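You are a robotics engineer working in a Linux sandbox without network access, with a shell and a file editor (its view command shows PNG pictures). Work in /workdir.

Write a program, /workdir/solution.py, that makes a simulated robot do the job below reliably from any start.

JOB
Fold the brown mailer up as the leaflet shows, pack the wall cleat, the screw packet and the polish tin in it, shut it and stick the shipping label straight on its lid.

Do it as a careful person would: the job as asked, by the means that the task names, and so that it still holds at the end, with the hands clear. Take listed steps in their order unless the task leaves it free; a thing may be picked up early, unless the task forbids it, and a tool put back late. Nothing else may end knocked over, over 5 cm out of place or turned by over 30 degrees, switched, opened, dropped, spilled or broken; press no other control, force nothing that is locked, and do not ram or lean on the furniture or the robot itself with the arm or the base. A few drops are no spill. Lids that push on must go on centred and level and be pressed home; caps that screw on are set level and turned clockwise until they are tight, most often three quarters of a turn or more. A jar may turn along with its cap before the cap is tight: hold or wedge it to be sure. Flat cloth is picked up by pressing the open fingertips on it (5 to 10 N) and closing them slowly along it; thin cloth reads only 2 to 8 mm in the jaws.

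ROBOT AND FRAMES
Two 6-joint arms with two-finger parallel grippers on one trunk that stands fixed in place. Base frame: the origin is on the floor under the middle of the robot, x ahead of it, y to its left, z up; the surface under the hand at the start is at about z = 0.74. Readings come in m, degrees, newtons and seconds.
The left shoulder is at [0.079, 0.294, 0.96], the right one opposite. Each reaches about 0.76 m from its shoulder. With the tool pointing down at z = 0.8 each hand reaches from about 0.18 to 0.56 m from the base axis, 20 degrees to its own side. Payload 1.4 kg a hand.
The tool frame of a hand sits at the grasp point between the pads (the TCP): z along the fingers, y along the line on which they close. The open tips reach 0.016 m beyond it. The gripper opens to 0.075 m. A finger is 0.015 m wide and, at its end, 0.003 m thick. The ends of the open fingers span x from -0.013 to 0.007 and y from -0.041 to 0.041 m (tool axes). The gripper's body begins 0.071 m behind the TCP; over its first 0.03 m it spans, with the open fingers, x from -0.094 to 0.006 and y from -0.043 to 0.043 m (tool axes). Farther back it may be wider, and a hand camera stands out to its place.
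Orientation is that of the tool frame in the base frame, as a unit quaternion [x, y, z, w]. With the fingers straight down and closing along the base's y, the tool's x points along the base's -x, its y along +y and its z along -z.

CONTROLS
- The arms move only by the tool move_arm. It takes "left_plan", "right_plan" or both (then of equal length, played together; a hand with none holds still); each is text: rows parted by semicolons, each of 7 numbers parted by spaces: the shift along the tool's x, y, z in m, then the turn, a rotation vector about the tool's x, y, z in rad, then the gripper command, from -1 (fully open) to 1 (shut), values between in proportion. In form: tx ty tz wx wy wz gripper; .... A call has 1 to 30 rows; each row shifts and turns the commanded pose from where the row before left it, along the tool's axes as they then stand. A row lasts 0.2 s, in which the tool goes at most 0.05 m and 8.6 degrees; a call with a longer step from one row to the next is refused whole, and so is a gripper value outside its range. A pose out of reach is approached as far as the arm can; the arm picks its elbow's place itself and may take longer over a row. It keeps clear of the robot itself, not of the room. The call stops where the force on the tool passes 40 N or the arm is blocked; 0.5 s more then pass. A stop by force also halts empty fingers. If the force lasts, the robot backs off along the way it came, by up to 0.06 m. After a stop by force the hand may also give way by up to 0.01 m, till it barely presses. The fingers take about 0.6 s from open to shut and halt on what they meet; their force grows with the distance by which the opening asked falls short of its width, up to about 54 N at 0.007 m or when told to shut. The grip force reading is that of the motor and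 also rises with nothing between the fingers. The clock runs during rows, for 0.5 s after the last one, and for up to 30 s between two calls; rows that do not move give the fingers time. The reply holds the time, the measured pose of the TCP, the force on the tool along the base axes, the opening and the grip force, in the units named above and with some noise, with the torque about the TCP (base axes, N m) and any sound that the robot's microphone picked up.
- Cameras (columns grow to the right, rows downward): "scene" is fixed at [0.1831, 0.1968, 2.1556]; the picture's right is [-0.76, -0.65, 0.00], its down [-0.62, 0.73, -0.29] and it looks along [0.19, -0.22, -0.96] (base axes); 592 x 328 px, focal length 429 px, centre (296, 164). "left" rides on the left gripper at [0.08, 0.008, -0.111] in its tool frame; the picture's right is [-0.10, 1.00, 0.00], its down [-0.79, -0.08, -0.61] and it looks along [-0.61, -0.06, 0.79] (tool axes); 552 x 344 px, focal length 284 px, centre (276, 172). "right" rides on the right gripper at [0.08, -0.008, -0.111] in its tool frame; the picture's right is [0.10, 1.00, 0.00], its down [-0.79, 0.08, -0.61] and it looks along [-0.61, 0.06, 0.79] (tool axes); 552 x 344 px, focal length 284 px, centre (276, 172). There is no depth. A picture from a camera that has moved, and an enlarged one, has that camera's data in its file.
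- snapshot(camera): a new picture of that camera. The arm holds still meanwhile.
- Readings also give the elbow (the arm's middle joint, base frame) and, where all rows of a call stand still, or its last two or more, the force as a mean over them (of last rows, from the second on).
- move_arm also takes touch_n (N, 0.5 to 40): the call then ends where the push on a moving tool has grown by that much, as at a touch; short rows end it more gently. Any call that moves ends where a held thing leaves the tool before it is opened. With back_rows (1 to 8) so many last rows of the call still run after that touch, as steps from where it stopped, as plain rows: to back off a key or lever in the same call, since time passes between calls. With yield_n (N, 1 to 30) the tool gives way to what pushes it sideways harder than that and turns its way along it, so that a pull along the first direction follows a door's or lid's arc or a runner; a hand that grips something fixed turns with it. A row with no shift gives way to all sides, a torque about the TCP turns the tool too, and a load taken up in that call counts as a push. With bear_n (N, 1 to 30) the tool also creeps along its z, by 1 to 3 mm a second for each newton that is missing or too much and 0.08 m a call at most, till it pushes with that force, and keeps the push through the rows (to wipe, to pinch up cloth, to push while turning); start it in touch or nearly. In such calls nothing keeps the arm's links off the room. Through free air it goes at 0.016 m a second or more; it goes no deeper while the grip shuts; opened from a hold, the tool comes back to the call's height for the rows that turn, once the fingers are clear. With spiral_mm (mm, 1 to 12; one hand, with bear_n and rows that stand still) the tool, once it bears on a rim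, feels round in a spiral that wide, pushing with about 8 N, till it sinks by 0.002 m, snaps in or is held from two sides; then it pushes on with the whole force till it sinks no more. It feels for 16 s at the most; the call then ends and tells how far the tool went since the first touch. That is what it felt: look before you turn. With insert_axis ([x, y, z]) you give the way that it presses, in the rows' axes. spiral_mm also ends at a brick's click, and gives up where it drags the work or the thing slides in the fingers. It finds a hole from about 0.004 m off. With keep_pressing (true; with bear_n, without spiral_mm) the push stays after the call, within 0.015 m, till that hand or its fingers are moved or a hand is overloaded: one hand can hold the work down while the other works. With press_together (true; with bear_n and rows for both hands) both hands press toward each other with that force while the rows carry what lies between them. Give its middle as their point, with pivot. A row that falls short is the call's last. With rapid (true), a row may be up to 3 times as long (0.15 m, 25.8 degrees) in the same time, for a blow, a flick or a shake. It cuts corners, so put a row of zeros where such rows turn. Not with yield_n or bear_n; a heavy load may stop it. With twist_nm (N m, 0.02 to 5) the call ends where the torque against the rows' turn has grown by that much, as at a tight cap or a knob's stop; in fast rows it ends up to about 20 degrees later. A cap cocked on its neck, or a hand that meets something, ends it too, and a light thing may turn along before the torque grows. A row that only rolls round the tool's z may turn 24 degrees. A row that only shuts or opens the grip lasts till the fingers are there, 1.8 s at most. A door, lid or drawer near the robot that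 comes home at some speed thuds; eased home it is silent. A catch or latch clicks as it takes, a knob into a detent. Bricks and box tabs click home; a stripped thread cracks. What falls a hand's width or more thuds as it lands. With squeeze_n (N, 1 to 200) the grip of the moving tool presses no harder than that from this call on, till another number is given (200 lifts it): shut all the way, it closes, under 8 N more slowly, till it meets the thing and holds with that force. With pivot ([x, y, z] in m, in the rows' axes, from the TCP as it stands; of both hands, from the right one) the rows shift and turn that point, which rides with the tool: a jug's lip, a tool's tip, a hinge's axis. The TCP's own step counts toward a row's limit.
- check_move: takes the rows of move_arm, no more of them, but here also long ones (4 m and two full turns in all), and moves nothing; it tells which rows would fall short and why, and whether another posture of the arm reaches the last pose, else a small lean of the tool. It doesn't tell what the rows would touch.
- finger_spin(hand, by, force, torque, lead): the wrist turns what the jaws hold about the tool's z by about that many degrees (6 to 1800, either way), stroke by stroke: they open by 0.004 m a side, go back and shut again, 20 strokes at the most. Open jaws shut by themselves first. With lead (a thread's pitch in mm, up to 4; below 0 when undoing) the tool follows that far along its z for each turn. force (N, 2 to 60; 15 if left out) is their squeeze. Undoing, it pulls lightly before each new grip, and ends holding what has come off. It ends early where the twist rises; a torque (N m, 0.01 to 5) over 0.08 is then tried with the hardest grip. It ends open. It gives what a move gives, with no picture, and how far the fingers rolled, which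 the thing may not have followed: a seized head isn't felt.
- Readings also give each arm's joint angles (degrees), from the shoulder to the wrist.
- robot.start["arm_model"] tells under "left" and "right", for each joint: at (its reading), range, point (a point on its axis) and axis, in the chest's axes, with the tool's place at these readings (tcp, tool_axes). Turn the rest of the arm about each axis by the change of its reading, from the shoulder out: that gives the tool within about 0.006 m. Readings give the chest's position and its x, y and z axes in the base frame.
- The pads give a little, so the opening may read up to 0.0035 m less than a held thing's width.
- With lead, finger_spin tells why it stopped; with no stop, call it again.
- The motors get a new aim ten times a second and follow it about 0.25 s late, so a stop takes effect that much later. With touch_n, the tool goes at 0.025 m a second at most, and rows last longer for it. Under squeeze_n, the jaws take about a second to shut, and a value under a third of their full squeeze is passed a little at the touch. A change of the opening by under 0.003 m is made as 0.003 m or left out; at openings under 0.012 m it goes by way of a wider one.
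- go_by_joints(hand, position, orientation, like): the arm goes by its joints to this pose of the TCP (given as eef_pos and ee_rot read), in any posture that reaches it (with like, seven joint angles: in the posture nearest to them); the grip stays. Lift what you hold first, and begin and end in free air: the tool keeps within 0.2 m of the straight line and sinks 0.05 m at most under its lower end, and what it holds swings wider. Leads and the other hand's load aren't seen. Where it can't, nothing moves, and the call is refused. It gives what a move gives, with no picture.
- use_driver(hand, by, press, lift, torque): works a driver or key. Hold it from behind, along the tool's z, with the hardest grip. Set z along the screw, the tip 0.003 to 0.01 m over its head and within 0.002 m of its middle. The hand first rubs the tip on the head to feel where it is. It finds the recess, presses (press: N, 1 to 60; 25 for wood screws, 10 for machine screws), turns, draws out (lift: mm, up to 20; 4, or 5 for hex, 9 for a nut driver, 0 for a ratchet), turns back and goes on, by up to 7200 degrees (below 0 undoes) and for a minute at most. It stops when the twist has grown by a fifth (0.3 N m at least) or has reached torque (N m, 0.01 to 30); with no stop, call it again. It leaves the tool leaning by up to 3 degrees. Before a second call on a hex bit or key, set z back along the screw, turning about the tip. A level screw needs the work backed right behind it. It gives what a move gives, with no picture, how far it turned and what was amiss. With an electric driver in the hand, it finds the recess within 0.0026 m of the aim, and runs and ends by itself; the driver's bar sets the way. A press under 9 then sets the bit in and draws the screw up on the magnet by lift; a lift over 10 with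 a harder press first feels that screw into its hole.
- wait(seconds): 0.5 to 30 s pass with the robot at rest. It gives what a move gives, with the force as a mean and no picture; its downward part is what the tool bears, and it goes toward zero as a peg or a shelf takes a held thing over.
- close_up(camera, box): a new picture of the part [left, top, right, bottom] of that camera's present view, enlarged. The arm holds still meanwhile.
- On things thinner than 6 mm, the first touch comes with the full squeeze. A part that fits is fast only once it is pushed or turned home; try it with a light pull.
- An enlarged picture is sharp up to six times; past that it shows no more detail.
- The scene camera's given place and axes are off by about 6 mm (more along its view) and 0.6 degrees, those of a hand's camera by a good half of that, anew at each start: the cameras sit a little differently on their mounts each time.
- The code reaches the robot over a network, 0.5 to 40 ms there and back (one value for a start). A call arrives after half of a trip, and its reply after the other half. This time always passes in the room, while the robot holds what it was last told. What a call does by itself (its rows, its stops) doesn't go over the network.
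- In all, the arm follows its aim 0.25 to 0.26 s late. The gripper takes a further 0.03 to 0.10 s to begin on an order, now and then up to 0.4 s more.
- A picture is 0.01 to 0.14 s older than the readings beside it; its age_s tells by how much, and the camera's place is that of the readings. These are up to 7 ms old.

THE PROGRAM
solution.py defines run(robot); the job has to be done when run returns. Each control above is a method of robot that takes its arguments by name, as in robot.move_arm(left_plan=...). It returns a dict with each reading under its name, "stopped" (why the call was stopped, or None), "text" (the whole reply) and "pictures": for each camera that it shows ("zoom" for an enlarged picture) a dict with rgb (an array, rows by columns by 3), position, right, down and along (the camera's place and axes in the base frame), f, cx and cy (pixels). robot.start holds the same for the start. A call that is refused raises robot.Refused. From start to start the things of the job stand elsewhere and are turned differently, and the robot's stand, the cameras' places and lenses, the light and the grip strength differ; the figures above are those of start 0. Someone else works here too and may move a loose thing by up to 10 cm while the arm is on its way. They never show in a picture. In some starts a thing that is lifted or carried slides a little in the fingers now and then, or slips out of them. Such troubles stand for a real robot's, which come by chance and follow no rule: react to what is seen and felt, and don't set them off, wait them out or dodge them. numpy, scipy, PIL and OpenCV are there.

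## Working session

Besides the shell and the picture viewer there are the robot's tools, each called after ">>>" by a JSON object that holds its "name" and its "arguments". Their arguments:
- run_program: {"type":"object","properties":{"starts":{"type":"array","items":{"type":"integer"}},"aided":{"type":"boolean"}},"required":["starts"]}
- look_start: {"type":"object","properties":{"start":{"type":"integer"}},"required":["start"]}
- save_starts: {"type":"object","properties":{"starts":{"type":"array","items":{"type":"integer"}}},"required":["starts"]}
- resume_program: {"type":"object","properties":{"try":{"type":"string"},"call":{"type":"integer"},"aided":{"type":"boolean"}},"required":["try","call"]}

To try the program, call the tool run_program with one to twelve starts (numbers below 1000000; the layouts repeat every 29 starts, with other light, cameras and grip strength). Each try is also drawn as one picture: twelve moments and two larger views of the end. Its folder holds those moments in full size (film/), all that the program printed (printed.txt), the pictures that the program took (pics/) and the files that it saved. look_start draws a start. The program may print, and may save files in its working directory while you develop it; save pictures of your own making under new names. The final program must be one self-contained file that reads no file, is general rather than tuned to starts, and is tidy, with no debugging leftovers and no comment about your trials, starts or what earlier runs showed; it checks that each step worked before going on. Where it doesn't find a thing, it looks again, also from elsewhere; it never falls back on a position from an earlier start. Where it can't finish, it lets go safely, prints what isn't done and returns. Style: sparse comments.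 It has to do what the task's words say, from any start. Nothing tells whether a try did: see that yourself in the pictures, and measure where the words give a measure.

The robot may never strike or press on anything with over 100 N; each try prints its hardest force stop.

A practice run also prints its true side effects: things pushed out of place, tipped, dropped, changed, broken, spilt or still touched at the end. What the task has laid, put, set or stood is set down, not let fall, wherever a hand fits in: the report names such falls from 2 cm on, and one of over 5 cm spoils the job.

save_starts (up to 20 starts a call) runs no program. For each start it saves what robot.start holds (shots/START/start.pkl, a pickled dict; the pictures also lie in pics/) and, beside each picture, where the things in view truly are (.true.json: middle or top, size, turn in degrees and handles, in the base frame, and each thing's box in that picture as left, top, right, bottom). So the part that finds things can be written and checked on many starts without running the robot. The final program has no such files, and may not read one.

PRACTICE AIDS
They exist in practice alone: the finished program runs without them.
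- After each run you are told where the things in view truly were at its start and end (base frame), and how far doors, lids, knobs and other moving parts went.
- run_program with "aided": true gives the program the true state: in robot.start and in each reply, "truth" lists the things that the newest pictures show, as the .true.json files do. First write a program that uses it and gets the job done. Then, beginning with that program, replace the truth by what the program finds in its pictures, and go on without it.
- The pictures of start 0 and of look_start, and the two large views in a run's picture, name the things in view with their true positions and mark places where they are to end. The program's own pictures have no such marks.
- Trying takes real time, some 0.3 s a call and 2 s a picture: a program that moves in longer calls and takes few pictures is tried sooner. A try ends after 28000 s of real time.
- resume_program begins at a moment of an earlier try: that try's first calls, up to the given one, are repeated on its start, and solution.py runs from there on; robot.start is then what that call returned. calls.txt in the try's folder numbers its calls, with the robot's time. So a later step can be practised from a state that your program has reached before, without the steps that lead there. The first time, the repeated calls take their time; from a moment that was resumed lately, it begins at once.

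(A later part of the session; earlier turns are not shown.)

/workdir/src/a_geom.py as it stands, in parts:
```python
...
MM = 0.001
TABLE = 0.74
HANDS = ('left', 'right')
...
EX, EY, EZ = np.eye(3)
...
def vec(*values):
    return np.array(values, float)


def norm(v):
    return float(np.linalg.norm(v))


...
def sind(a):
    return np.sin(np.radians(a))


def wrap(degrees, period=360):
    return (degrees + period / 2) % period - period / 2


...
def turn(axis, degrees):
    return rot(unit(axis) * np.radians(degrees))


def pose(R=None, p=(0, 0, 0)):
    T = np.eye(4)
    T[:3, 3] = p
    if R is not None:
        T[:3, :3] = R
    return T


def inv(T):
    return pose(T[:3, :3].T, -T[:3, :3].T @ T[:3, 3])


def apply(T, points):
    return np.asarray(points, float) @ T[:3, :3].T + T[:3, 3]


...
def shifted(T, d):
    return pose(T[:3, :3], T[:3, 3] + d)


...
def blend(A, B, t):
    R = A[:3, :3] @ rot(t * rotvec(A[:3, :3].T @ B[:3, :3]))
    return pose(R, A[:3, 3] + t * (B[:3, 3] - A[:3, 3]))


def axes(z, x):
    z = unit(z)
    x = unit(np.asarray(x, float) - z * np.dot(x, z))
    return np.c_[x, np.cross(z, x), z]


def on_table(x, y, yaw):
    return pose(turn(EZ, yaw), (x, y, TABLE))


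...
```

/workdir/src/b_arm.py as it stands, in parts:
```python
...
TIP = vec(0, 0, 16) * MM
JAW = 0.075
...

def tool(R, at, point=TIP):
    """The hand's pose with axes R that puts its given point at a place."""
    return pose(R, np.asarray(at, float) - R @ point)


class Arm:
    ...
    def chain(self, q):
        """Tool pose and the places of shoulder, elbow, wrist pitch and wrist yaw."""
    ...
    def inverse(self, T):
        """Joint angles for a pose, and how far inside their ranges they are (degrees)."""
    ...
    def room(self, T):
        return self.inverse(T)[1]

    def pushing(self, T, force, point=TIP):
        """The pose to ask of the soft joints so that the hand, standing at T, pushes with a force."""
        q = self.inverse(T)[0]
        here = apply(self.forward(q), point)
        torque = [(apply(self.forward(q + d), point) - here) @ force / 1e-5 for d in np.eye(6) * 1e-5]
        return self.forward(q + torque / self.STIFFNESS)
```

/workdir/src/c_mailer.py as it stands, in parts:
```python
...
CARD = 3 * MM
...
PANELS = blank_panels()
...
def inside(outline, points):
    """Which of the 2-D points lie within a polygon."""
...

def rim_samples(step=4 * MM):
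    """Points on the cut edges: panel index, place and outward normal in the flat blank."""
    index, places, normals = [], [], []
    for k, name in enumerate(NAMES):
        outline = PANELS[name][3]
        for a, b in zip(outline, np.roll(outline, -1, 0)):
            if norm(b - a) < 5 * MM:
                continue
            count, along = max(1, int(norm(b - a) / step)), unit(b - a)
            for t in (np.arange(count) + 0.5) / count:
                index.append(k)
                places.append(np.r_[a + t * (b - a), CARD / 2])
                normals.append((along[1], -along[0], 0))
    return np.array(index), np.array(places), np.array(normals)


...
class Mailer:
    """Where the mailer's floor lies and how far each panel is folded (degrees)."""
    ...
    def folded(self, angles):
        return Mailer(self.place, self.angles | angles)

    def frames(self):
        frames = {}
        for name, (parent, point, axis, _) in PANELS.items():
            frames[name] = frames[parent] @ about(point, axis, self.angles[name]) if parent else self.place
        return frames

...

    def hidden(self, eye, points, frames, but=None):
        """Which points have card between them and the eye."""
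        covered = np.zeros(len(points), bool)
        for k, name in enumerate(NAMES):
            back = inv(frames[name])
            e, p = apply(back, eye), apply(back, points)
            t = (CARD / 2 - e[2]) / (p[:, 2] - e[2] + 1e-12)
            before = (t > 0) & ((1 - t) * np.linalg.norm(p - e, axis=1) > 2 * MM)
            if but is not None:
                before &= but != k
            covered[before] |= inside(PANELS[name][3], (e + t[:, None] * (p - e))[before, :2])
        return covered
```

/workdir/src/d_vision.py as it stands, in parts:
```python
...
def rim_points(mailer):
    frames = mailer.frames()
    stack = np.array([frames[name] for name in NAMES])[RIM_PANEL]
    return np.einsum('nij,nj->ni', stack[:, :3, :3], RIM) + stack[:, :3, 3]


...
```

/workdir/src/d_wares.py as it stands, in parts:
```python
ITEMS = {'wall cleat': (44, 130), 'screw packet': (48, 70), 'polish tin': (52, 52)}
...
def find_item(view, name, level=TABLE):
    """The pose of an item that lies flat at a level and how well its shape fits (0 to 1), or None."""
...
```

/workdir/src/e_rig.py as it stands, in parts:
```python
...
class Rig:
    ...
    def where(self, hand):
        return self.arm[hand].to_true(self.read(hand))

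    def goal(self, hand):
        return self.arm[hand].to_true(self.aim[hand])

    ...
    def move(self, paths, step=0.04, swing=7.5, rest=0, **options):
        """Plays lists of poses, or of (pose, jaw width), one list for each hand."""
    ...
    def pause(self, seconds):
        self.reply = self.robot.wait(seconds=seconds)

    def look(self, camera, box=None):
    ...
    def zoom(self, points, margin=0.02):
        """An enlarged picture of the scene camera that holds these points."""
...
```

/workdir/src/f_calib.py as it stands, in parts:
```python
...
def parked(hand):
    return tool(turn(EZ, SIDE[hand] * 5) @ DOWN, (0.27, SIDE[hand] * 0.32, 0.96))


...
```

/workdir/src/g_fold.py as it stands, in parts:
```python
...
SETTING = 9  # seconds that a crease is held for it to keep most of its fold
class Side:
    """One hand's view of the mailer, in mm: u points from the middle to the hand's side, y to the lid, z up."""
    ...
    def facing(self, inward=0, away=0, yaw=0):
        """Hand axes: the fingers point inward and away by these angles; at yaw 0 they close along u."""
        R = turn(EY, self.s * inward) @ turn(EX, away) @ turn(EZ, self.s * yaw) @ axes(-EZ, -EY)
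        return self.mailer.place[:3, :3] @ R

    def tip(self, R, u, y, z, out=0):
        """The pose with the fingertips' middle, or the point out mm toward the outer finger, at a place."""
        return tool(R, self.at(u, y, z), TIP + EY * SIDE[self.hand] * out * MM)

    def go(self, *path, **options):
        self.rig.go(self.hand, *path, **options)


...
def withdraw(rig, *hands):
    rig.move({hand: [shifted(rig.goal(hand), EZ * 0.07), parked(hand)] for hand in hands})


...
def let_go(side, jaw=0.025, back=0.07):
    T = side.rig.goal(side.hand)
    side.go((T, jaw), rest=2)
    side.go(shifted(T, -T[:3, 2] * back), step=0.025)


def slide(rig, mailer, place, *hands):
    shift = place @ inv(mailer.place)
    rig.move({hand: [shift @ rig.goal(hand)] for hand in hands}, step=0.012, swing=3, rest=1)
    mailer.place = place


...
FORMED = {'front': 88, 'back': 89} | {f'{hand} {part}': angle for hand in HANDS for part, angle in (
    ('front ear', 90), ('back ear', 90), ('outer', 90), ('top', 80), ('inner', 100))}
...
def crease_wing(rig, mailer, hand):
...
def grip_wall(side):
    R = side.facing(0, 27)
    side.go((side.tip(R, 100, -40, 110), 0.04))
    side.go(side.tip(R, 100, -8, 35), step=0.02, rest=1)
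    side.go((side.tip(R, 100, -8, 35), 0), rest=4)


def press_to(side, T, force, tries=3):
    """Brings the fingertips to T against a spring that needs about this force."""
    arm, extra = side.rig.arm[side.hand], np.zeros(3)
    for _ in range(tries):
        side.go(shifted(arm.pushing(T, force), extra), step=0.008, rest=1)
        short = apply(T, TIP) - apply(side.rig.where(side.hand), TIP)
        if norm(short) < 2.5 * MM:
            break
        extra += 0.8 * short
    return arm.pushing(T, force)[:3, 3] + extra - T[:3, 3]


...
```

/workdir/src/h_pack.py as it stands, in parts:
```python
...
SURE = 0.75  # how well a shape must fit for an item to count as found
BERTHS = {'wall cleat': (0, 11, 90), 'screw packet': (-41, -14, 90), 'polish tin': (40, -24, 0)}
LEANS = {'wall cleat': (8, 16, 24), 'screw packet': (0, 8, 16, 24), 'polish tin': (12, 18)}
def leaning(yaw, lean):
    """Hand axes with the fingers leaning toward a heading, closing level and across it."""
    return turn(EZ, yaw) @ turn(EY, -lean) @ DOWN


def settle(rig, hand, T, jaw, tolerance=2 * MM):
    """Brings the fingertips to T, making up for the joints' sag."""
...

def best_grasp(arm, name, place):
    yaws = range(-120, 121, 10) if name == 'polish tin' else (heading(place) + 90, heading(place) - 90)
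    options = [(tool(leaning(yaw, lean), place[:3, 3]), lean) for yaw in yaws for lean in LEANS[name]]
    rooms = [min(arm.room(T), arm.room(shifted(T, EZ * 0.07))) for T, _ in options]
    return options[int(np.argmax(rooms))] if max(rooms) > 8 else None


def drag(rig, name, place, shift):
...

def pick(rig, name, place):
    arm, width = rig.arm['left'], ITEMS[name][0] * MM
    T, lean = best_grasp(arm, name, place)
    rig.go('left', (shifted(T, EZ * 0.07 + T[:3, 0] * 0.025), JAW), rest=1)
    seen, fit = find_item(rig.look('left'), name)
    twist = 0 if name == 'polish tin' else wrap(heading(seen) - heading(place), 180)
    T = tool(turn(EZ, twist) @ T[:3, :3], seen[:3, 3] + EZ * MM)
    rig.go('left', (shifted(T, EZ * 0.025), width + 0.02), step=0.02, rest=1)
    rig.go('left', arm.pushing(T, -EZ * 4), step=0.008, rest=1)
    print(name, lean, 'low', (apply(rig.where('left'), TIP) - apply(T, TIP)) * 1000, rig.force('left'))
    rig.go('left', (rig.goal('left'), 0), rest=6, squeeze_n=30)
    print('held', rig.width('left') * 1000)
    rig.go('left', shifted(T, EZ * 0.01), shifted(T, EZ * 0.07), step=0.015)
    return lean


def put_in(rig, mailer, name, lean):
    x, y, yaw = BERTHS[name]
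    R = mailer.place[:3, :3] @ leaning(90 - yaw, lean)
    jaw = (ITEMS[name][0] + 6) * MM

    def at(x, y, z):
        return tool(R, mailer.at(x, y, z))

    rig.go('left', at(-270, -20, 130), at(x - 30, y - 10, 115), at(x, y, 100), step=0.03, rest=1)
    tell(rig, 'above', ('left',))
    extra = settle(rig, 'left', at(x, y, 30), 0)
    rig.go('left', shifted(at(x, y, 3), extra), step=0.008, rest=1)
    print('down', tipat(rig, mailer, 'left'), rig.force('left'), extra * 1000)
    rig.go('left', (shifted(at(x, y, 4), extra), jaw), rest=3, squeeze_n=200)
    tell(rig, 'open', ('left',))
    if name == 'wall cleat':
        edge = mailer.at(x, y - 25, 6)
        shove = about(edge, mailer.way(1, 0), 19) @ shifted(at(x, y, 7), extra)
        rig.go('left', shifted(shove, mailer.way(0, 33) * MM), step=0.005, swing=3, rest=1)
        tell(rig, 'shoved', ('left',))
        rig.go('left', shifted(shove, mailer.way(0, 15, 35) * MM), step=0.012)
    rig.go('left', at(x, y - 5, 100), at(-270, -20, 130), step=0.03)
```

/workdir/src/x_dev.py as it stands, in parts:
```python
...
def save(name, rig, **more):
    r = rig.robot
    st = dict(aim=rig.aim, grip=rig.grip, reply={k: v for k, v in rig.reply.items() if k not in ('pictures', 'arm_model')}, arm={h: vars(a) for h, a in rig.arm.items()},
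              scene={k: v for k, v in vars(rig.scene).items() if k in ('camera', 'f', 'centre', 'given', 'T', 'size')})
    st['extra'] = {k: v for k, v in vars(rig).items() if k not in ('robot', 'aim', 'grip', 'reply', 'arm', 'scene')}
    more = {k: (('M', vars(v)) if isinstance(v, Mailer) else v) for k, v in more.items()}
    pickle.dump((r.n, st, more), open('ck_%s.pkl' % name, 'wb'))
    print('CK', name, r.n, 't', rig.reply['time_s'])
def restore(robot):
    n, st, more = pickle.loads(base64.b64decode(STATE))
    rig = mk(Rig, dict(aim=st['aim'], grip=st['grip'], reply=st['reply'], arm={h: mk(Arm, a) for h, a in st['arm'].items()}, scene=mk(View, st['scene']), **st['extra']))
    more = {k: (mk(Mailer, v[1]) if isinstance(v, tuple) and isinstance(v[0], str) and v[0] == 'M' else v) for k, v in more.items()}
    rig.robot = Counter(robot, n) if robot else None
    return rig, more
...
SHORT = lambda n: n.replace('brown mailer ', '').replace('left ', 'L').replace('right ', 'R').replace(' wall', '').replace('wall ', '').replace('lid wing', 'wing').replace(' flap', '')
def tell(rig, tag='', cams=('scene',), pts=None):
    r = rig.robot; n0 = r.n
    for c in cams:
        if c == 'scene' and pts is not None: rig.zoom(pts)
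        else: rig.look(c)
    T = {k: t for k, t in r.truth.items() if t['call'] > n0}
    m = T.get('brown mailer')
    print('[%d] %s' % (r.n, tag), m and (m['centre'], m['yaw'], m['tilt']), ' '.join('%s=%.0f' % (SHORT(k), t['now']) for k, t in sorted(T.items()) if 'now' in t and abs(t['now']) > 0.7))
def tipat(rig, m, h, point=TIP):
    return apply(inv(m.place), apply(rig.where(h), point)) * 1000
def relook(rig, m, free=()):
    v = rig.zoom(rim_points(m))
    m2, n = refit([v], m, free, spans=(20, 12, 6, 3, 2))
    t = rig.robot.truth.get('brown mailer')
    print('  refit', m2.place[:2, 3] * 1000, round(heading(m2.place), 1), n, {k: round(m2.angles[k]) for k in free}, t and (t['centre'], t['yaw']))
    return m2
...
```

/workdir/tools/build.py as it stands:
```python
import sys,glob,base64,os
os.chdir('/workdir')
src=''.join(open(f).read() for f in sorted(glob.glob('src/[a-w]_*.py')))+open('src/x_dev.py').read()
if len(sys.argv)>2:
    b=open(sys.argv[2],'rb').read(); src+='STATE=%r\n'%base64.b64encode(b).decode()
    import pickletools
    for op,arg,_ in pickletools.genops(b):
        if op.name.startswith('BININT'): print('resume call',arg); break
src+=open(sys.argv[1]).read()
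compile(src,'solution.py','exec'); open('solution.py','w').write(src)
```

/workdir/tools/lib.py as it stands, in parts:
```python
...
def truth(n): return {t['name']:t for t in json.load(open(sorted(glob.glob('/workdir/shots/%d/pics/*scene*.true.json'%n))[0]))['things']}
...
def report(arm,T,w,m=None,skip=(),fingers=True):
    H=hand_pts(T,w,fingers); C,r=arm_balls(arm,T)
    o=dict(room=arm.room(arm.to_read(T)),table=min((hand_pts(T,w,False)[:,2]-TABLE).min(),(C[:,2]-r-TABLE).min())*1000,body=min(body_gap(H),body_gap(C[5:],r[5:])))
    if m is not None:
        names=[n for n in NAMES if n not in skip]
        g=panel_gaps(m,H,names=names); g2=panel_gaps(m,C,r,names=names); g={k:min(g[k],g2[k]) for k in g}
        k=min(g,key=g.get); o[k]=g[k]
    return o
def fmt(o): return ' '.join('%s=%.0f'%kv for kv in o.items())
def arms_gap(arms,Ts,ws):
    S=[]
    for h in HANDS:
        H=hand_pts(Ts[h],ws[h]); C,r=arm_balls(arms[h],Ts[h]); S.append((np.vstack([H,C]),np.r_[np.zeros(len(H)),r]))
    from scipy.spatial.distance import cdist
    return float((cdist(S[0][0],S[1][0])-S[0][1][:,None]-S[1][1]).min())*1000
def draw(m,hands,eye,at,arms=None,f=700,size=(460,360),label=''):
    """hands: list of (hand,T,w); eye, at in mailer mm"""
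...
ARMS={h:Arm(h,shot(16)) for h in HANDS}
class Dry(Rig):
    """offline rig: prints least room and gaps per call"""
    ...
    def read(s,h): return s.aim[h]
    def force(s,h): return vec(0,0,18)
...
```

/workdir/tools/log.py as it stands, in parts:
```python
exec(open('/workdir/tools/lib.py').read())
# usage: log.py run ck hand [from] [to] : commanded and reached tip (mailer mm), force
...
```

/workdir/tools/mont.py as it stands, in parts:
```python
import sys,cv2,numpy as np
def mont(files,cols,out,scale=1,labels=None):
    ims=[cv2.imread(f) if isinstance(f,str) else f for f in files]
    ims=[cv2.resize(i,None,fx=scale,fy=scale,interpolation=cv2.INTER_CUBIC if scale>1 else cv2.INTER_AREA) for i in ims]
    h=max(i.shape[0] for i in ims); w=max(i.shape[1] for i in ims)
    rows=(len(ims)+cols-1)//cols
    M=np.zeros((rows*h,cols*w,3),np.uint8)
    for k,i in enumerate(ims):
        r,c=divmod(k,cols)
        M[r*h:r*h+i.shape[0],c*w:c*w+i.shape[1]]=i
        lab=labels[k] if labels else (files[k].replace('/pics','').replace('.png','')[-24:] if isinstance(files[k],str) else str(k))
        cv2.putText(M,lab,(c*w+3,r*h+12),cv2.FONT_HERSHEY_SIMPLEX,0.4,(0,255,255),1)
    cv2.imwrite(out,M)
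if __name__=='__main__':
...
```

```bash
cd /workdir; python3 - <<'E'
s=open('src/b_arm.py').read()
s=s.replace('''def tool(R, at''','''FINGER = np.array([(x, y, z) for z in np.linspace(16, -55, 9) for y in (0, 2.5 + (16 - z) / 4)
                   for x in np.linspace(np.interp(-z, (-16, 35, 55), (-6, -58, -94)), 6, 4)]) * MM
PALM = np.array([(x, y, z) for x in np.linspace(-94, 6, 5) for y in np.linspace(-45, 45, 4) for z in (-64, -95)]
                + [(x, y, z) for x in (35, 65, 95) for y in (-21, 21) for z in (-96, -126)]) * MM


def tool(R, at''')
s+='''
    def spheres(self, T, jaw):
        """Centres and radii that stand for the hand, the wrist and the forearm."""
        _, (_, elbow, pitch, wrist), R = self.chain(self.inverse(T)[0])
        hand = np.vstack([(FINGER + EY * jaw / 2) * (1, s, 1) for s in (-1, 1)] + [PALM])
        links = np.vstack([np.linspace(elbow, pitch, 7), np.linspace(pitch, wrist + T[:3, 2] * 0.05, 5),
                           wrist + R[:, 2] * 0.04, wrist + R[:, 2] * 0.075])
        return np.vstack([apply(T, hand), links]), np.r_[np.zeros(len(hand)), np.full(len(links), 0.035)]
'''
open('src/b_arm.py','w').write(s)
s=open('src/c_mailer.py').read()
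s=s.replace('''def rim_samples(''','''def distance_to(outline, points):
    """How far 2-D points lie outside a polygon."""
    a, d = outline, np.roll(outline, -1, 0) - outline
    t = np.clip(((points[:, None] - a) * d).sum(-1) / (d * d).sum(-1), 0, 1)
    return np.linalg.norm(points[:, None] - a - t[..., None] * d, axis=-1).min(1) * ~inside(outline, points)


def rim_samples(''')
s=s.replace('''    def hidden(self''','''    def clearance(self, centres, radii):
        """The least room between spheres and the panels that stand up."""
        least = np.inf
        for name, frame in self.frames().items():
            if frame[2, 2] < 0.95:
                p = apply(inv(frame), centres)
                least = min(least, (np.hypot(distance_to(PANELS[name][3], p[:, :2]), p[:, 2] - CARD / 2) - radii).min())
        return least - CARD / 2

    def hidden(self''')
open('src/c_mailer.py','w').write(s)
s=open('src/h_pack.py').read()
s=s.replace("BERTHS = {'wall cleat': (0, 11, 90), 'screw packet': (-41, -14, 90), 'polish tin': (40, -24, 0)}","BERTHS = {'wall cleat': (0, 36, 90, 21), 'screw packet': (-44, -14, 90, 0), 'polish tin': (38, -25, 0, 0)}")
s=s.replace('''def best_grasp(''','''def ease(arm, T, mailer, jaw=JAW):
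    """The least of the hand's room to the mailer and to the robot's trunk (mm) and to its joints' ends."""
    centres, radii = arm.spheres(T, jaw)
    trunk = (np.maximum(centres[:, 0] - 0.162, centres[:, 2] - 0.862) - radii).min()
    return min(mailer.clearance(centres, radii) / MM, trunk / MM, 3 * arm.room(T))


def travel(rig, hand, target, mailer, jaw=None):
    """Goes to a pose by the roomiest of a few ways."""
    arm, start = rig.arm[hand], rig.goal(hand)
    ways = [[target]] + [[shifted(pose(blend(start, target, t)[:3, :3], blend(start, target, 0.5)[:3, 3]), vec(x, arm.side * y, z)), target]
                         for z in (0, 0.06) for x, y in ((0, 0.05), (-0.05, 0.1), (-0.08, 0)) for t in (0.5, 0, 1)]
    best = (-np.inf, None)
    for way in ways:
        least = min(ease(arm, blend(a, b, t), mailer) for a, b in zip([start] + way, way) for t in (0.2, 0.4, 0.6, 0.8))
        if least > best[0]:
            best = (least, way)
        if least > 30:
            break
    print('travel', round(best[0]), len(best[1]))
    rig.go(hand, *[T if jaw is None else (T, jaw) for T in best[1]], step=0.03, rest=1)


def move_box(rig, mailer, place):
    side = Side(rig, mailer, 'right')
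    grip_wall(side)
    slide(rig, mailer, place, 'right')
    let_go(side, 0.04, 0.085)
    side.go(parked('right'))


def best_grasp(''')
s=s.replace("def best_grasp(arm, name, place):","def best_grasp(arm, name, place, mailer):")
s=s.replace("rooms = [min(arm.room(T), arm.room(shifted(T, EZ * 0.07))) for T, _ in options]","rooms = [min(ease(arm, T, mailer), ease(arm, shifted(T, EZ * 0.07), mailer)) for T, _ in options]")
s=s.replace("if max(rooms) > 8","if max(rooms) > 20")
s=s.replace("def pick(rig, name, place):","def pick(rig, name, place, mailer):").replace("best_grasp(arm, name, place)\n","best_grasp(arm, name, place, mailer)\n")
s=s.replace("rig.go('left', (shifted(T, EZ * 0.07 + T[:3, 0] * 0.025), JAW), rest=1)","travel(rig, 'left', shifted(T, EZ * 0.07 + T[:3, 0] * 0.025), mailer, JAW)")
s=s[:s.index('def put_in(')]+'''def put_in(rig, mailer, name, lean):
    x, y, yaw, tilt = BERTHS[name]
    level = mailer.place[:3, :3] @ leaning(90 - yaw, lean)
    R = turn(mailer.way(1, 0), tilt) @ level
    width = ITEMS[name][0]

    def raised(z):
        return tool(R, mailer.at(x, y - z * np.tan(np.radians(tilt)), 3 + z + width / 2 * sind(tilt)))

    gate = tool(level, mailer.at(-250, -20, 120))
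    travel(rig, 'left', gate, mailer)
    rig.go('left', shifted(raised(105), mailer.way(-70, -10) * MM), raised(95), step=0.03, rest=1)
    tell(rig, 'above', ('left',))
    extra = settle(rig, 'left', raised(28), 0)
    rig.go('left', shifted(raised(0), extra), step=0.008, rest=1)
    print('down', tipat(rig, mailer, 'left'), rig.force('left'), extra * 1000)
    rig.go('left', (shifted(raised(1), extra), (width + 6 + tilt / 4) * MM), rest=3, squeeze_n=200)
    tell(rig, 'open', ('left',))
    rig.go('left', shifted(raised(25), extra), step=0.01)
    rig.go('left', raised(95), shifted(raised(105), mailer.way(-70, -10) * MM), gate, step=0.03)
'''
open('src/h_pack.py','w').write(s)
E
cat > src/x1.py <<'E'
def items(rig):
    v=rig.look('scene'); v=rig.zoom(vec((0.3,0.15,TABLE),(0.7,0.15,TABLE),(0.7,0.42,TABLE),(0.3,0.42,TABLE)))
    return {k:find_item(v,k)[0] for k in ITEMS}
def where_items(rig,m):
    rig.zoom(rim_points(m)); T=rig.robot.truth; b=T['brown mailer']; B=inv(on_table(*b['centre'][:2],b['yaw']))
    print(b['centre'],b['yaw'],[(k,apply(B,T[k]['centre'])*1000,wrap(T[k]['yaw']-b['yaw'],180),T[k]['tilt']) for k in ITEMS if k in T and T[k]['centre'][1]<0.1])
def run(robot):
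    rig,st=restore(robot); m=st['m']
    I=items(rig)
    drag(rig,'screw packet',I['screw packet'],vec(-0.09,0.04,0))
    rig.go('left',parked('left'))
    move_box(rig,m,on_table(0.37,-0.04,-70))
    m=relook(rig,m,['lid'])
    I=items(rig)
    save('ready',rig,m=m,I=I)
    for k in ITEMS:
        put_in(rig,m,k,pick(rig,k,I[k],m))
        m=relook(rig,m,['lid'])
        where_items(rig,m)
    rig.go('left',parked('left'))
    move_box(rig,m,on_table(0.36,0,-90))
    m=relook(rig,m,['lid'])
    save('packed',rig,m=m)
E
python3 tools/build.py src/x1.py runs/048_start16/ck_box.pkl
```

```text
resume call 203
```

>>> {"name": "resume_program", "arguments": {"try": "048_start16", "call": 203, "aided": true}}

```text
start 16: the program ran to its end; ended at 451 s after 81 calls; force stops 0; side effects: none; picture: runs/054_start16/film.png
truly, at the start (base frame, m): brown mailer middle [0.359, -0.008, 0.741], turned -86.0 degrees; wall cleat middle [0.361, 0.336, 0.748], turned 73.0 degrees; brown mailer inside top [0.363, -0.008, 0.743], turned -86.0 degrees; screw packet middle [0.631, 0.23, 0.748], turned -30.0 degrees; polish tin middle [0.496, 0.379, 0.748], turned -11.0 degrees; shipping label middle [0.49, -0.328, 0.815], turned -81.0 degrees; brown mailer left inner wall middle [0.345, 0.204, 0.741], turned to 0.0 degrees (shut 90.0, open 0.0); brown mailer left wall top middle [0.347, 0.167, 0.741], turned to 0.0 degrees (shut 90.0, open 0.0); brown mailer left outer wall middle [0.35, 0.129, 0.741], turned to 0.0 degrees (shut 90.0, open 0.0); brown mailer left front ear middle [0.252, 0.114, 0.741], turned to -0.0 degrees (shut 90.0, open 0.0); brown mailer left back ear middle [0.449, 0.128, 0.741], turned to 0.0 degrees (shut 90.0, open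 0.0); brown mailer right inner wall middle [0.373, -0.221, 0.741], turned to 0.0 degrees (shut 90.0, open 0.0); label feeder middle [0.522, -0.323, 0.777], turned -81.0 degrees; brown mailer left lid wing middle [0.55, 0.123, 0.741], turned to 0.0 degrees (shut 90.0, open 0.0); brown mailer front wall middle [0.26, -0.015, 0.741], turned to 0.0 degrees (shut 90.0, open 0.0); brown mailer right wall top middle [0.371, -0.184, 0.741], turned to 0.0 degrees (shut 90.0, open 0.0)
truly, at the end (base frame, m): brown mailer middle [0.365, -0.008, 0.741], turned -89.0 degrees; wall cleat middle [0.404, -0.009, 0.751], turned -2.0 degrees; brown mailer inside top [0.369, -0.008, 0.743], turned -89.0 degrees; screw packet middle [0.351, 0.036, 0.751], turned 180.0 degrees; polish tin middle [0.346, -0.042, 0.751], turned -19.0 degrees; shipping label middle [0.49, -0.328, 0.815], turned -81.0 degrees; brown mailer left lid wing middle [0.431, 0.111, 0.875], turned to 0.1 degrees (shut 90.0, open 0.0); brown mailer right lid wing middle [0.434, -0.125, 0.875], turned to 0.1 degrees (shut 90.0, open 0.0); brown mailer left wall top middle [0.364, 0.092, 0.811], turned to 78.9 degrees (shut 90.0, open 0.0); brown mailer right wall top middle [0.366, -0.108, 0.811], turned to 81.7 degrees (shut 90.0, open 0.0); brown mailer left front ear middle [0.327, 0.092, 0.775], turned to 89.6 degrees (shut 90.0, open 0.0); brown mailer right front ear middle [0.329, -0.108, 0.775], turned to 89.6 degrees (shut 90.0, open 0.0); brown mailer left outer wall middle [0.364, 0.096, 0.776], turned to 89.7 degrees (shut 90.0, open 0.0); brown mailer right outer wall middle [0.366, -0.111, 0.776], turned to 89.7 degrees (shut 90.0, open 0.0); brown mailer left inner wall middle [0.364, 0.089, 0.778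], turned to 100.4 degrees (shut 90.0, open 0.0); brown mailer right inner wall middle [0.365, -0.104, 0.777], turned to 97.6 degrees (shut 90.0, open 0.0)
truly, parts that move: brown mailer left inner wall turns from 90 (shut) to 0 (open) degrees: 0 at the start, 0 to 100.4 on the way, 100.4 at the end; brown mailer left wall top turns from 90 (shut) to 0 (open) degrees: 0 at the start, 0 to 79.1 on the way, 78.9 at the end; brown mailer left outer wall turns from 90 (shut) to 0 (open) degrees: 0 at the start, 0 to 89.7 on the way, 89.7 at the end; brown mailer left front ear turns from 90 (shut) to 0 (open) degrees: -0 at the start, -0 to 89.6 on the way, 89.6 at the end; brown mailer left back ear turns from 90 (shut) to 0 (open) degrees: 0 at the start, 0 to 0 on the way, 0 at the end; brown mailer right inner wall turns from 90 (shut) to 0 (open) degrees: 0 at the start, 0 to 98.5 on the way, 97.6 at the end; brown mailer left lid wing turns from 90 (shut) to 0 (open) degrees: 0 at the start, 0 to 0.1 on the way, 0.1 at the end; brown mailer front wall turns from 90 (shut) to 0 (open) degrees: 0 at the start, 0 to 89.3 on the way, 89.2 at the end
[207] over ([0.363, -0.005, 0.741], -91.0, 0) back=89 Linner=100 Louter=90 Ltop=79 Rinner=98 Router=90 Rtop=82
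[617.4 243.2 754.5] [ 1.9 -0.7 12.4]
[546.3 278.7 756. ] [ 5.1 -2.4  6.5]
  refit [370.8 -40.6] -70.3 327 {'lid': 0} ([0.37, -0.048, 0.741], -72.0)
CK ready 221 t 356.5
travel 65 1
wall cleat 8 low [-3.1  1.  -1.5] [-2.   1.5  3.7]
held 43.2
travel 52 1
[230] above ([0.37, -0.048, 0.741], -72.0, 0) back=89 front=89 Linner=100 Ltop=79 Rinner=98 Router=90 Rtop=82
down [-3.2 34.5 13.6] [-5.1  1.9  8.1] [ 1.7 -0.2 -1.8]
[235] open ([0.371, -0.048, 0.741], -71.0, 0) back=88 front=89 Linner=100 Ltop=79 Rback ear=90 Rinner=98 Router=90 Rtop=82
  refit [371.5 -40.4] -70.4 310 {'lid': 0} ([0.371, -0.048, 0.741], -72.0)
[0.371, -0.048, 0.741] -72.0 [('wall cleat', array([-1.2, 35.1, 11. ]), -90.0, 0)]
travel 33 2
screw packet 16 low [-5.2 -0.8 -1.1] [-2.4  0.5  3.6]
held 47.300000000000004
travel 36 1
[248] above ([0.371, -0.048, 0.741], -72.0, 0) back=89 front=89 Linner=100 Louter=90 Ltop=79 Rinner=98 Rtop=82
down [-45.  -15.4   5.5] [-0.6  0.6  7.4] [ 0.8 -1.1 -2. ]
[253] open ([0.371, -0.048, 0.741], -71.0, 0) back=89 front=89 Linner=100 Louter=90 Ltop=79 Rfront ear=90 Rinner=98 Router=90
  refit [371.1 -40.5] -70.2 310 {'lid': 0} ([0.371, -0.048, 0.741], -71.0)
[0.371, -0.048, 0.741] -71.0 [('wall cleat', array([ 0.7, 38.9, 11. ]), 87.0, 0), ('screw packet', array([-44.7, -13.2,  11. ]), 89.0, 0)]
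travel 57 1
polish tin 18 low [-7.  -2.7 -0.9] [-5.8 -2.1  9.2]
held 50.8
travel 65 1
[266] above ([0.371, -0.048, 0.741], -71.0, 0) back=89 front=89 Linner=100 Ltop=79 Rfront ear=90 Rinner=98 Router=90 Rtop=82
down [ 36.5 -26.1   6.5] [-2.   3.   9.7] [ 1.7 -0.6 -3.6]
[271] open ([0.371, -0.048, 0.741], -71.0, 0) back=89 front=89 Linner=100 Louter=90 Ltop=79 Rfront ear=90 Rinner=98 Router=90 Rtop=82
  refit [371.1 -40.6] -70.1 325 {'lid': 1} ([0.371, -0.048, 0.741], -71.0)
[0.371, -0.048, 0.741] -71.0 [('wall cleat', array([ 1.6, 38.6, 11. ]), 87.0, 0), ('screw packet', array([-43.8, -13.5,  11. ]), 89.0, 0), ('polish tin', array([ 33.7, -19. ,  11. ]), 70.0, 0)]
  refit [363.9  -0.8] -88.4 339 {'lid': 0} ([0.365, -0.008, 0.741], -89.0)
CK packed 284 t 450.7
```

```bash
cd /workdir; python3 - <<'E'
exec(open('/workdir/tools/lib.py').read())
ims=[]
for X in (0.36,0.33):
  m=Mailer(on_table(X,0,-90),FORMED|{'left wing':93,'right wing':93})
  rig=Dry(m); L=Side(rig,m,'left'); Rr=Side(rig,m,'right')
  for inward,away in ((35,-17),(45,-17),(55,-17),(45,-22)):
    T=L.tip(L.facing(inward,away,88),0,69,50,-40)
    T2=shifted(T,m.way(-150,15,20)*MM)
    print(X,inward,away,fmt(report(ARMS['left'],T,JAW,m,skip=('back',))),'|',fmt(report(ARMS['left'],T2,JAW,m)))
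  T=L.tip(L.facing(45,-17,88),0,69,50,-40)
  for lid,tuck in ((0,0),(15,5),(30,9),(45,14),(54,25),(57,45),(57,70),(57,90),(57,113),(72,105)):
    mm=m.folded({'lid':lid,'tuck':tuck}); frame=mm.frames()['tuck']
    R=Rr.facing(np.interp(lid,(0,45),(45,15)),np.interp(lid+tuck,(0,170),(3,33)),88)
    P=tool(R,apply(frame,vec(0,262.4+42,-2.5)*MM))
    print('  ',lid,tuck,fmt(report(ARMS['right'],P,0,mm,fingers=False)),'arms %.0f'%arms_gap(ARMS,{'left':T,'right':P},{'left':JAW,'right':0}))
    if X==0.36 and (lid,tuck) in ((0,0),(45,14),(57,113)):
        ims+=[draw(mm,[('left',T,JAW),('right',P,0)],(700,0,200),(0,20,150),f=550),draw(mm,[('left',T,JAW),('right',P,0)],(0,750,350),(0,20,150),f=550)]
mont(ims[0::2]+ims[1::2],3,'v/a.png')
E
```

```text
0.36 35 -17 room=6 table=57 body=267 lid=2 | room=8 table=77 body=282 lid=30
0.36 45 -17 room=19 table=45 body=267 lid=2 | room=8 table=65 body=282 left outer=44
0.36 55 -17 room=28 table=22 body=267 lid=2 | room=3 table=42 body=282 left outer=45
0.36 45 -22 room=-6 table=40 body=267 lid=3 | room=-7 table=60 body=282 left outer=44
   0 0 room=39 table=252 body=221 tuck=4 arms 52
   15 5 room=39 table=266 body=172 tuck=13 arms 78
   30 9 room=39 table=252 body=151 tuck=19 arms 69
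   45 14 room=40 table=224 body=114 tuck=27 arms 62
   54 25 room=49 table=195 body=90 tuck=33 arms 73
   57 45 room=57 table=171 body=71 tuck=40 arms 72
   57 70 room=57 table=151 body=48 tuck=40 arms 74
   57 90 room=54 table=138 body=46 tuck=33 arms 75
   57 113 room=53 table=128 body=48 tuck=23 arms 75
   72 105 room=49 table=97 body=39 lid=18 arms 88
0.33 35 -17 room=27 table=57 body=237 lid=2 | room=17 table=77 body=252 lid=30
0.33 45 -17 room=36 table=45 body=237 lid=2 | room=16 table=65 body=252 left outer=44
0.33 55 -17 room=31 table=22 body=237 lid=2 | room=12 table=42 body=252 left outer=45
0.33 45 -22 room=23 table=40 body=237 lid=3 | room=5 table=60 body=252 left outer=44
   0 0 room=43 table=252 body=192 tuck=4 arms 52
   15 5 room=42 table=266 body=157 tuck=13 arms 76
   30 9 room=41 table=252 body=130 tuck=19 arms 66
   45 14 room=40 table=224 body=102 tuck=27 arms 66
   54 25 room=49 table=195 body=73 tuck=33 arms 71
   57 45 room=56 table=171 body=55 tuck=40 arms 78
   57 70 room=54 table=151 body=48 tuck=40 arms 85
   57 90 room=52 table=138 body=33 tuck=33 arms 89
   57 113 room=50 table=128 body=32 tuck=23 arms 92
   72 105 room=47 table=97 body=13 lid=18 arms 111
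```

View /workdir/v/a.png

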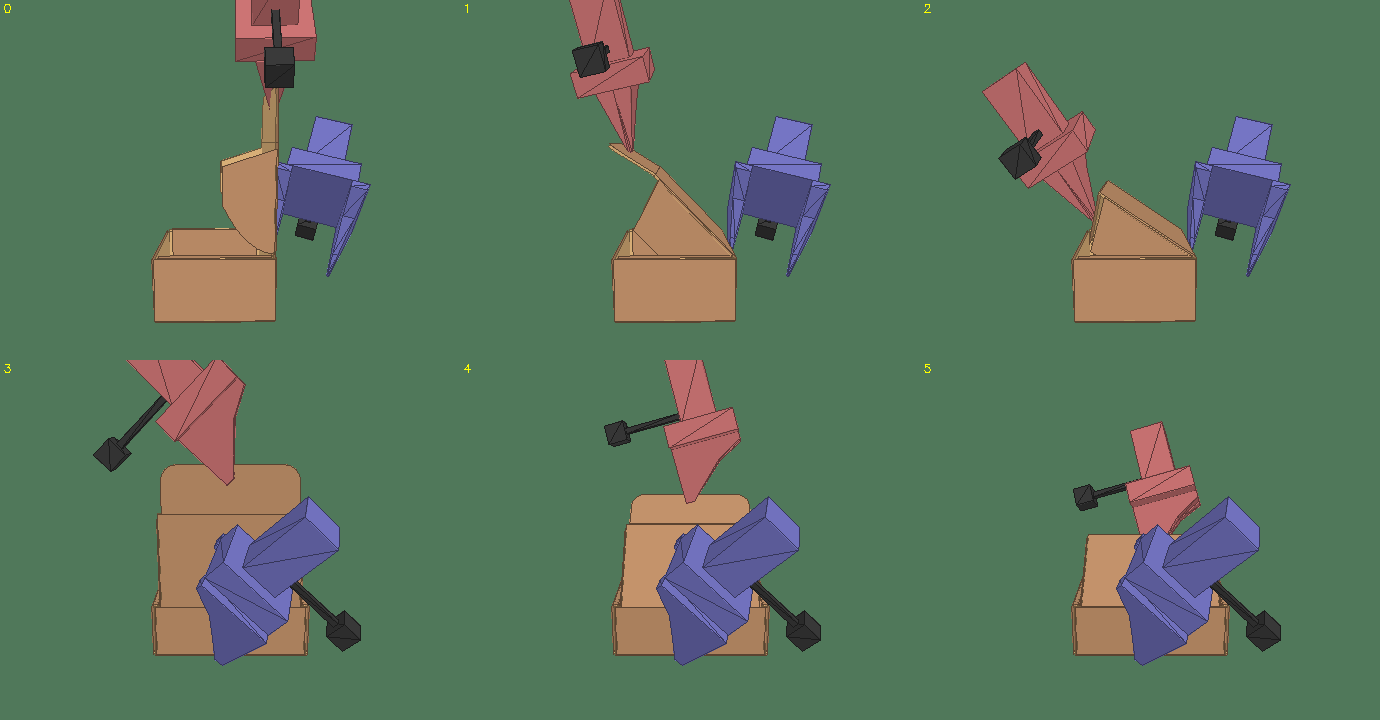

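```bash
cd /workdir; python3 - <<'E'
s=open('src/g_fold.py').read()
s=s[:s.index('def press_to(')]
open('src/g_fold.py','w').write(s.rstrip()+'\n')
open('src/i_shut.py','w').write('''

# ---------------------------------------------------------------- shutting

def shut_lid(rig, mailer):
    side, other = Side(rig, mailer, 'right'), Side(rig, mailer, 'left')
    extra = {hand: np.zeros(3) for hand in HANDS}

    def on(panel, d, lid, tuck, off=2.5):
        frame = mailer.folded({'lid': lid, 'tuck': tuck}).frames()[panel]
        R = side.facing(np.interp(lid, (0, 45), (45, 15)), np.interp(lid + tuck, (0, 170), (3, 33)), 88)
        return tool(R, apply(frame, vec(0, PANELS[panel][1][1] / MM + d, -off) * MM)), frame[:3, 2]

    def behind(u, y, z):
        return other.tip(other.facing(30, -14, 88), u, y, z)

    def aims(lid, tuck):
        T, inward = on('tuck', 42, lid, tuck)
        force = inward * tuck / 30
        brace = mailer.way(0, min(0, -force @ mailer.way(0, 1)))
        return {'right': (T, force), 'left': (behind(0, 70, 52), brace)}

    def fold(hands, *stages):
        rig.move({hand: [shifted(rig.arm[hand].pushing(*aims(*stage)[hand]), extra[hand]) for stage in stages]
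                  for hand in hands}, step=0.01, rest=1)
        for hand in hands:
            extra[hand] += 0.7 * (apply(aims(*stages[-1])[hand][0], TIP) - apply(rig.where(hand), TIP))
        dbl(stages[-1], side, other, extra)

    start = on('tuck', 42, 0, 0, 20)[0]
    side.go((shifted(start, mailer.way(170, 0, 0) * MM), 0), start, rest=1)
    fold(['right'], (0, 0), (15, 5), (30, 9))
    fold(['right'], (45, 14))
    other.go((behind(220, 90, 110), 0), behind(0, 88, 52), rest=1)
    fold(HANDS, (45, 14))
    fold(HANDS, (53, 25), (55, 45), (56, 70))
    fold(HANDS, (56, 90), (56, 105))
    fold(HANDS, (56, 113))
    fold(HANDS, (58, 113))
    fold(HANDS, (65, 112), (72, 106))
    rig.move({'right': [on('tuck', 40, 72, 104, 22)[0], on('tuck', -25, 72, 104, 25)[0]],
              'left': [behind(0, 70, 52)]}, step=0.012, rest=1)
    dbl('free', side, other, extra)
    side.go(on('lid', 108, 72, 0, 25)[0], *[on('lid', 108, a, 0, 0)[0] for a in (72, 82, 93)], step=0.008, rest=2)
    dbl('down', side, other, extra)
    rig.pause(SETTING)
    other.go(behind(0, 90, 60), behind(150, 90, 130), parked('left'))
    withdraw(rig, 'right')
''')
open('src/x_dev.py','a').write('''def angles(rig, cams=('scene', 'left', 'right'), want=('lid', 'tuck')):
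    r = rig.robot; n0 = r.n
    for c in cams:
        rig.look(c)
        T = {SHORT(k): t for k, t in r.truth.items() if t['call'] > n0}
        if all(w in T for w in want): break
    m = T.get('brown mailer')
    return '[%d] %s %s' % (r.n, m and (m['centre'], m['yaw'], m['tilt']), ' '.join('%s=%.0f' % (k, T[k]['now']) for k in want if k in T))
def dbl(tag, side, other, extra):
    rig = side.rig
    print(tag, tipat(rig, side.mailer, 'right'), tipat(rig, side.mailer, 'left'), *[side.mailer.place[:3, :3].T @ extra[h] * 1000 for h in HANDS[::-1]], angles(rig))
''')
E
cat > src/x1.py <<'E'
def run(robot):
    global SHOW
    SHOW=()
    rig,st=restore(robot); m=st['m']
    for h in HANDS:
        crease_wing(rig,m,h)
        m=relook(rig,m.folded({h+' wing':93}),['lid','tuck',h+' wing'])
    save('wings',rig,m=m)
    shut_lid(rig,m)
    print(angles(rig))
    m=relook(rig,m.folded({'lid':88,'tuck':90}),['lid'])
    rig.pause(20)
    print(angles(rig))
    save('shut',rig,m=m)
E
python3 tools/build.py src/x1.py runs/054_start16/ck_packed.pkl
```

```text
resume call 284
```

>>> {"name": "resume_program", "arguments": {"try": "054_start16", "call": 284, "aided": true}}

```text
start 16: the program crashed; ended at 531 s after 36 calls; force stops 0; side effects: kit mailer lid is still touched; kit mailer flap is still touched; picture: runs/055_start16/film.png
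truly, at the start (base frame, m): brown mailer middle [0.359, -0.008, 0.741], turned -86.0 degrees; wall cleat middle [0.361, 0.336, 0.748], turned 73.0 degrees; brown mailer inside top [0.363, -0.008, 0.743], turned -86.0 degrees; screw packet middle [0.631, 0.23, 0.748], turned -30.0 degrees; polish tin middle [0.496, 0.379, 0.748], turned -11.0 degrees; shipping label middle [0.49, -0.328, 0.815], turned -81.0 degrees; brown mailer left inner wall middle [0.345, 0.204, 0.741], turned to 0.0 degrees (shut 90.0, open 0.0); brown mailer left wall top middle [0.347, 0.167, 0.741], turned to 0.0 degrees (shut 90.0, open 0.0); brown mailer left outer wall middle [0.35, 0.129, 0.741], turned to 0.0 degrees (shut 90.0, open 0.0); brown mailer left front ear middle [0.252, 0.114, 0.741], turned to -0.0 degrees (shut 90.0, open 0.0); brown mailer left back ear middle [0.449, 0.128, 0.741], turned to 0.0 degrees (shut 90.0, open 0.0); brown mailer right inner wall middle [0.373, -0.221, 0.741], turned to 0.0 degrees (shut 90.0, open 0.0); label feeder middle [0.522, -0.323, 0.777], turned -81.0 degrees; brown mailer left lid wing middle [0.55, 0.123, 0.741], turned to 0.0 degrees (shut 90.0, open 0.0); brown mailer front wall middle [0.26, -0.015, 0.741], turned to 0.0 degrees (shut 90.0, open 0.0); brown mailer right wall top middle [0.371, -0.184, 0.741], turned to 0.0 degrees (shut 90.0, open 0.0)
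truly, at the end (base frame, m): brown mailer middle [0.356, -0.008, 0.76], turned -90.0 degrees; wall cleat middle [0.389, -0.009, 0.779], turned -2.0 degrees; brown mailer inside top [0.36, -0.008, 0.762], turned -90.0 degrees; screw packet middle [0.34, 0.036, 0.765], turned 179.0 degrees; polish tin middle [0.335, -0.042, 0.764], turned -21.0 degrees; shipping label middle [0.49, -0.328, 0.815], turned -81.0 degrees; brown mailer tuck flap middle [0.279, -0.008, 0.948], turned to 1.6 degrees (shut 90.0, open 0.0); brown mailer back wall middle [0.409, -0.008, 0.811], turned to 91.1 degrees (shut 90.0, open 0.0); brown mailer lid middle [0.35, -0.008, 0.886], turned to 31.3 degrees (shut 90.0, open 0.0); brown mailer right lid wing middle [0.333, -0.099, 0.867], turned to 92.9 degrees (shut 90.0, open 0.0); brown mailer left lid wing middle [0.332, 0.083, 0.867], turned to 92.6 degrees (shut 90.0, open 0.0); brown mailer left inner wall middle [0.346, 0.088, 0.795], turned to 100.5 degrees (shut 90.0, open 0.0); brown mailer left outer wall middle [0.347, 0.095, 0.793], turned to 89.7 degrees (shut 90.0, open 0.0); brown mailer left wall top middle [0.337, 0.092, 0.827], turned to 78.7 degrees (shut 90.0, open 0.0); brown mailer right wall top middle [0.337, -0.108, 0.827], turned to 81.7 degrees (shut 90.0, open 0.0); brown mailer left front ear middle [0.312, 0.092, 0.782], turned to 89.6 degrees (shut 90.0, open 0.0)
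truly, parts that move: brown mailer left inner wall turns from 90 (shut) to 0 (open) degrees: 0 at the start, 0 to 100.5 on the way, 100.5 at the end; brown mailer left wall top turns from 90 (shut) to 0 (open) degrees: 0 at the start, 0 to 79.1 on the way, 78.7 at the end; brown mailer left outer wall turns from 90 (shut) to 0 (open) degrees: 0 at the start, 0 to 89.7 on the way, 89.7 at the end; brown mailer left front ear turns from 90 (shut) to 0 (open) degrees: -0 at the start, -0 to 89.6 on the way, 89.6 at the end; brown mailer left back ear turns from 90 (shut) to 0 (open) degrees: 0 at the start, 0 to 0 on the way, 0 at the end; brown mailer right inner wall turns from 90 (shut) to 0 (open) degrees: 0 at the start, 0 to 98.5 on the way, 97.6 at the end; brown mailer left lid wing turns from 90 (shut) to 0 (open) degrees: 0 at the start, 0 to 172 on the way, 92.6 at the end; brown mailer front wall turns from 90 (shut) to 0 (open) degrees: 0 at the start, 0 to 89.5 on the way, 89.5 at the end
  refit [361.6  -2. ] -88.1 285 {'lid': 0, 'tuck': 0, 'left wing': 93} ([0.362, -0.009, 0.741], -89.0)
  refit [359.8  -1. ] -88.8 307 {'lid': 1, 'tuck': 0, 'right wing': 93} ([0.36, -0.008, 0.741], -90.0)
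CK wings 314 t 516.9
(30, 9) [ -2.5 -14.4 218.2] [-323.1  -82.1  219.4] [ 1.7 -2.5 -0.3] [0. 0. 0.] [317] ([0.357, -0.008, 0.758], -90.0, 15) lid=12 tuck=2
(45, 14) [ -1.9 -54.5 191.4] [-323.1  -82.1  219.4] [ 3.1 -3.3 -2.7] [0. 0. 0.] [319] ([0.357, -0.008, 0.76], -90.0, 17) lid=31 tuck=2
Traceback (most recent call last):
  File "solution.py", line 1303, in run
    shut_lid(rig,m)
    ~~~~~~~~^^^^^^^
  File "solution.py", line 1200, in shut_lid
    other.go((behind(220, 90, 110), 0), behind(0, 88, 52), rest=1)
    ~~~~~~~~^^^^^^^^^^^^^^^^^^^^^^^^^^^^^^^^^^^^^^^^^^^^^^^^^^^^^^
  File "solution.py", line 780, in go
    self.rig.go(self.hand, *path, **options)
    ~~~~~~~~~~~^^^^^^^^^^^^^^^^^^^^^^^^^^^^^
  File "solution.py", line 642, in go
    self.move({hand: list(path)}, **options)
    ~~~~~~~~~^^^^^^^^^^^^^^^^^^^^^^^^^^^^^^^
  File "solution.py", line 620, in move
    self.play(tracks, **options)
    ~~~~~~~~~^^^^^^^^^^^^^^^^^^^
  File "solution.py", line 1275, in _logged
    try: _play(self,tracks,**o)
         ~~~~~^^^^^^^^^^^^^^^^^
  File "solution.py", line 639, in play
    raise Trouble(self.reply['stopped'] or text[text.index('out of reach'):].split('\n')[0])
<run_path>.Trouble: out of reach, approached as far as the arm can: row 20 (row 20: the arm would meet the other arm; short by 0.016 m and 0.0 degrees)
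```

```bash
cd /workdir; python3 - <<'E'
exec(open('/workdir/tools/lib.py').read())
res=[]
arm=ARMS['left']
for X,y0 in ((0.36,0),(0.40,0),(0.44,0),(0.36,-0.06),(0.40,-0.06),(0.40,0.06),(0.44,0.06)):
  for yaw in (-110,-90,-70,-50):
    m=Mailer(on_table(X,y0,yaw),FORMED|{'left wing':93,'right wing':93}); L=Side(Dry(m),m,'left')
    for lean in (0,20,35,50,65):
      for flip in (1,-1):
        top=0; worst=99
        for t in range(0,121,10):
            frame=m.folded({'tuck':t}).frames()['tuck']
            R=frame[:3,:3]@turn(EZ,-L.s*lean)@axes(-EY,flip*L.s*EX)
            T=tool(R,apply(frame,vec(L.s*np.interp(lean,(0,50),(10,45)),285,1.5)*MM))
            r=report(arm,T,0.003)
            if r['room']<8 or r['body']<20: break
            top=t
        res.append((top,X,y0,yaw,lean,flip,fmt(r)))
res.sort(reverse=True)
for r in res[:28]: print(r)
print([r for r in res if r[3]==-90][:6])
E
```

```text
(90, 0.44, 0.06, -50, 20, 1, 'room=-20 table=98 body=57')
(90, 0.44, 0.06, -90, 65, -1, 'room=1 table=139 body=162')
(90, 0.44, 0, -50, 35, 1, 'room=-12 table=111 body=32')
(90, 0.44, 0, -50, 20, 1, 'room=-18 table=91 body=61')
(90, 0.44, 0, -90, 50, -1, 'room=-4 table=132 body=123')
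(90, 0.4, 0.06, -50, 20, 1, 'room=-31 table=91 body=26')
(90, 0.4, 0.06, -90, 65, -1, 'room=-5 table=139 body=126')
(90, 0.4, 0, -50, 35, 1, 'room=-19 table=108 body=2')
(90, 0.4, 0, -70, 20, 1, 'room=-15 table=108 body=17')
(90, 0.4, -0.06, -50, 50, 1, 'room=-11 table=121 body=-1')
(90, 0.4, -0.06, -50, 35, 1, 'room=-12 table=105 body=7')
(90, 0.4, -0.06, -70, 35, 1, 'room=-10 table=116 body=9')
(90, 0.36, 0, -50, 35, 1, 'room=-27 table=103 body=-19')
(90, 0.36, 0, -70, 20, 1, 'room=-22 table=105 body=-16')
(90, 0.36, 0, -110, 65, -1, 'room=-2 table=135 body=149')
(90, 0.36, 0, -110, 50, -1, 'room=-9 table=131 body=118')
(90, 0.36, -0.06, -50, 35, 1, 'room=-21 table=98 body=-24')
(90, 0.36, -0.06, -70, 20, 1, 'room=-15 table=102 body=-12')
(90, 0.36, -0.06, -110, 65, -1, 'room=5 table=139 body=149')
(90, 0.36, -0.06, -110, 50, -1, 'room=-3 table=132 body=118')
(80, 0.44, 0.06, -50, 50, 1, 'room=-4 table=151 body=42')
(80, 0.44, 0.06, -50, 35, 1, 'room=6 table=152 body=43')
(80, 0.44, 0.06, -70, 65, 1, 'room=-6 table=151 body=41')
(80, 0.44, 0.06, -70, 50, 1, 'room=-6 table=151 body=42')
(80, 0.44, 0.06, -70, 35, 1, 'room=-0 table=152 body=43')
(80, 0.44, 0.06, -90, 65, 1, 'room=3 table=151 body=87')
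(80, 0.44, 0.06, -90, 50, 1, 'room=-1 table=151 body=65')
(80, 0.44, 0.06, -90, 50, -1, 'room=8 table=150 body=116')
[(90, 0.44, 0.06, -90, 65, -1, 'room=1 table=139 body=162'), (90, 0.44, 0, -90, 50, -1, 'room=-4 table=132 body=123'), (90, 0.4, 0.06, -90, 65, -1, 'room=-5 table=139 body=126'), (80, 0.44, 0.06, -90, 65, 1, 'room=3 table=151 body=87'), (80, 0.44, 0.06, -90, 50, 1, 'room=-1 table=151 body=65'), (80, 0.44, 0.06, -90, 50, -1, 'room=8 table=150 body=116')]
```

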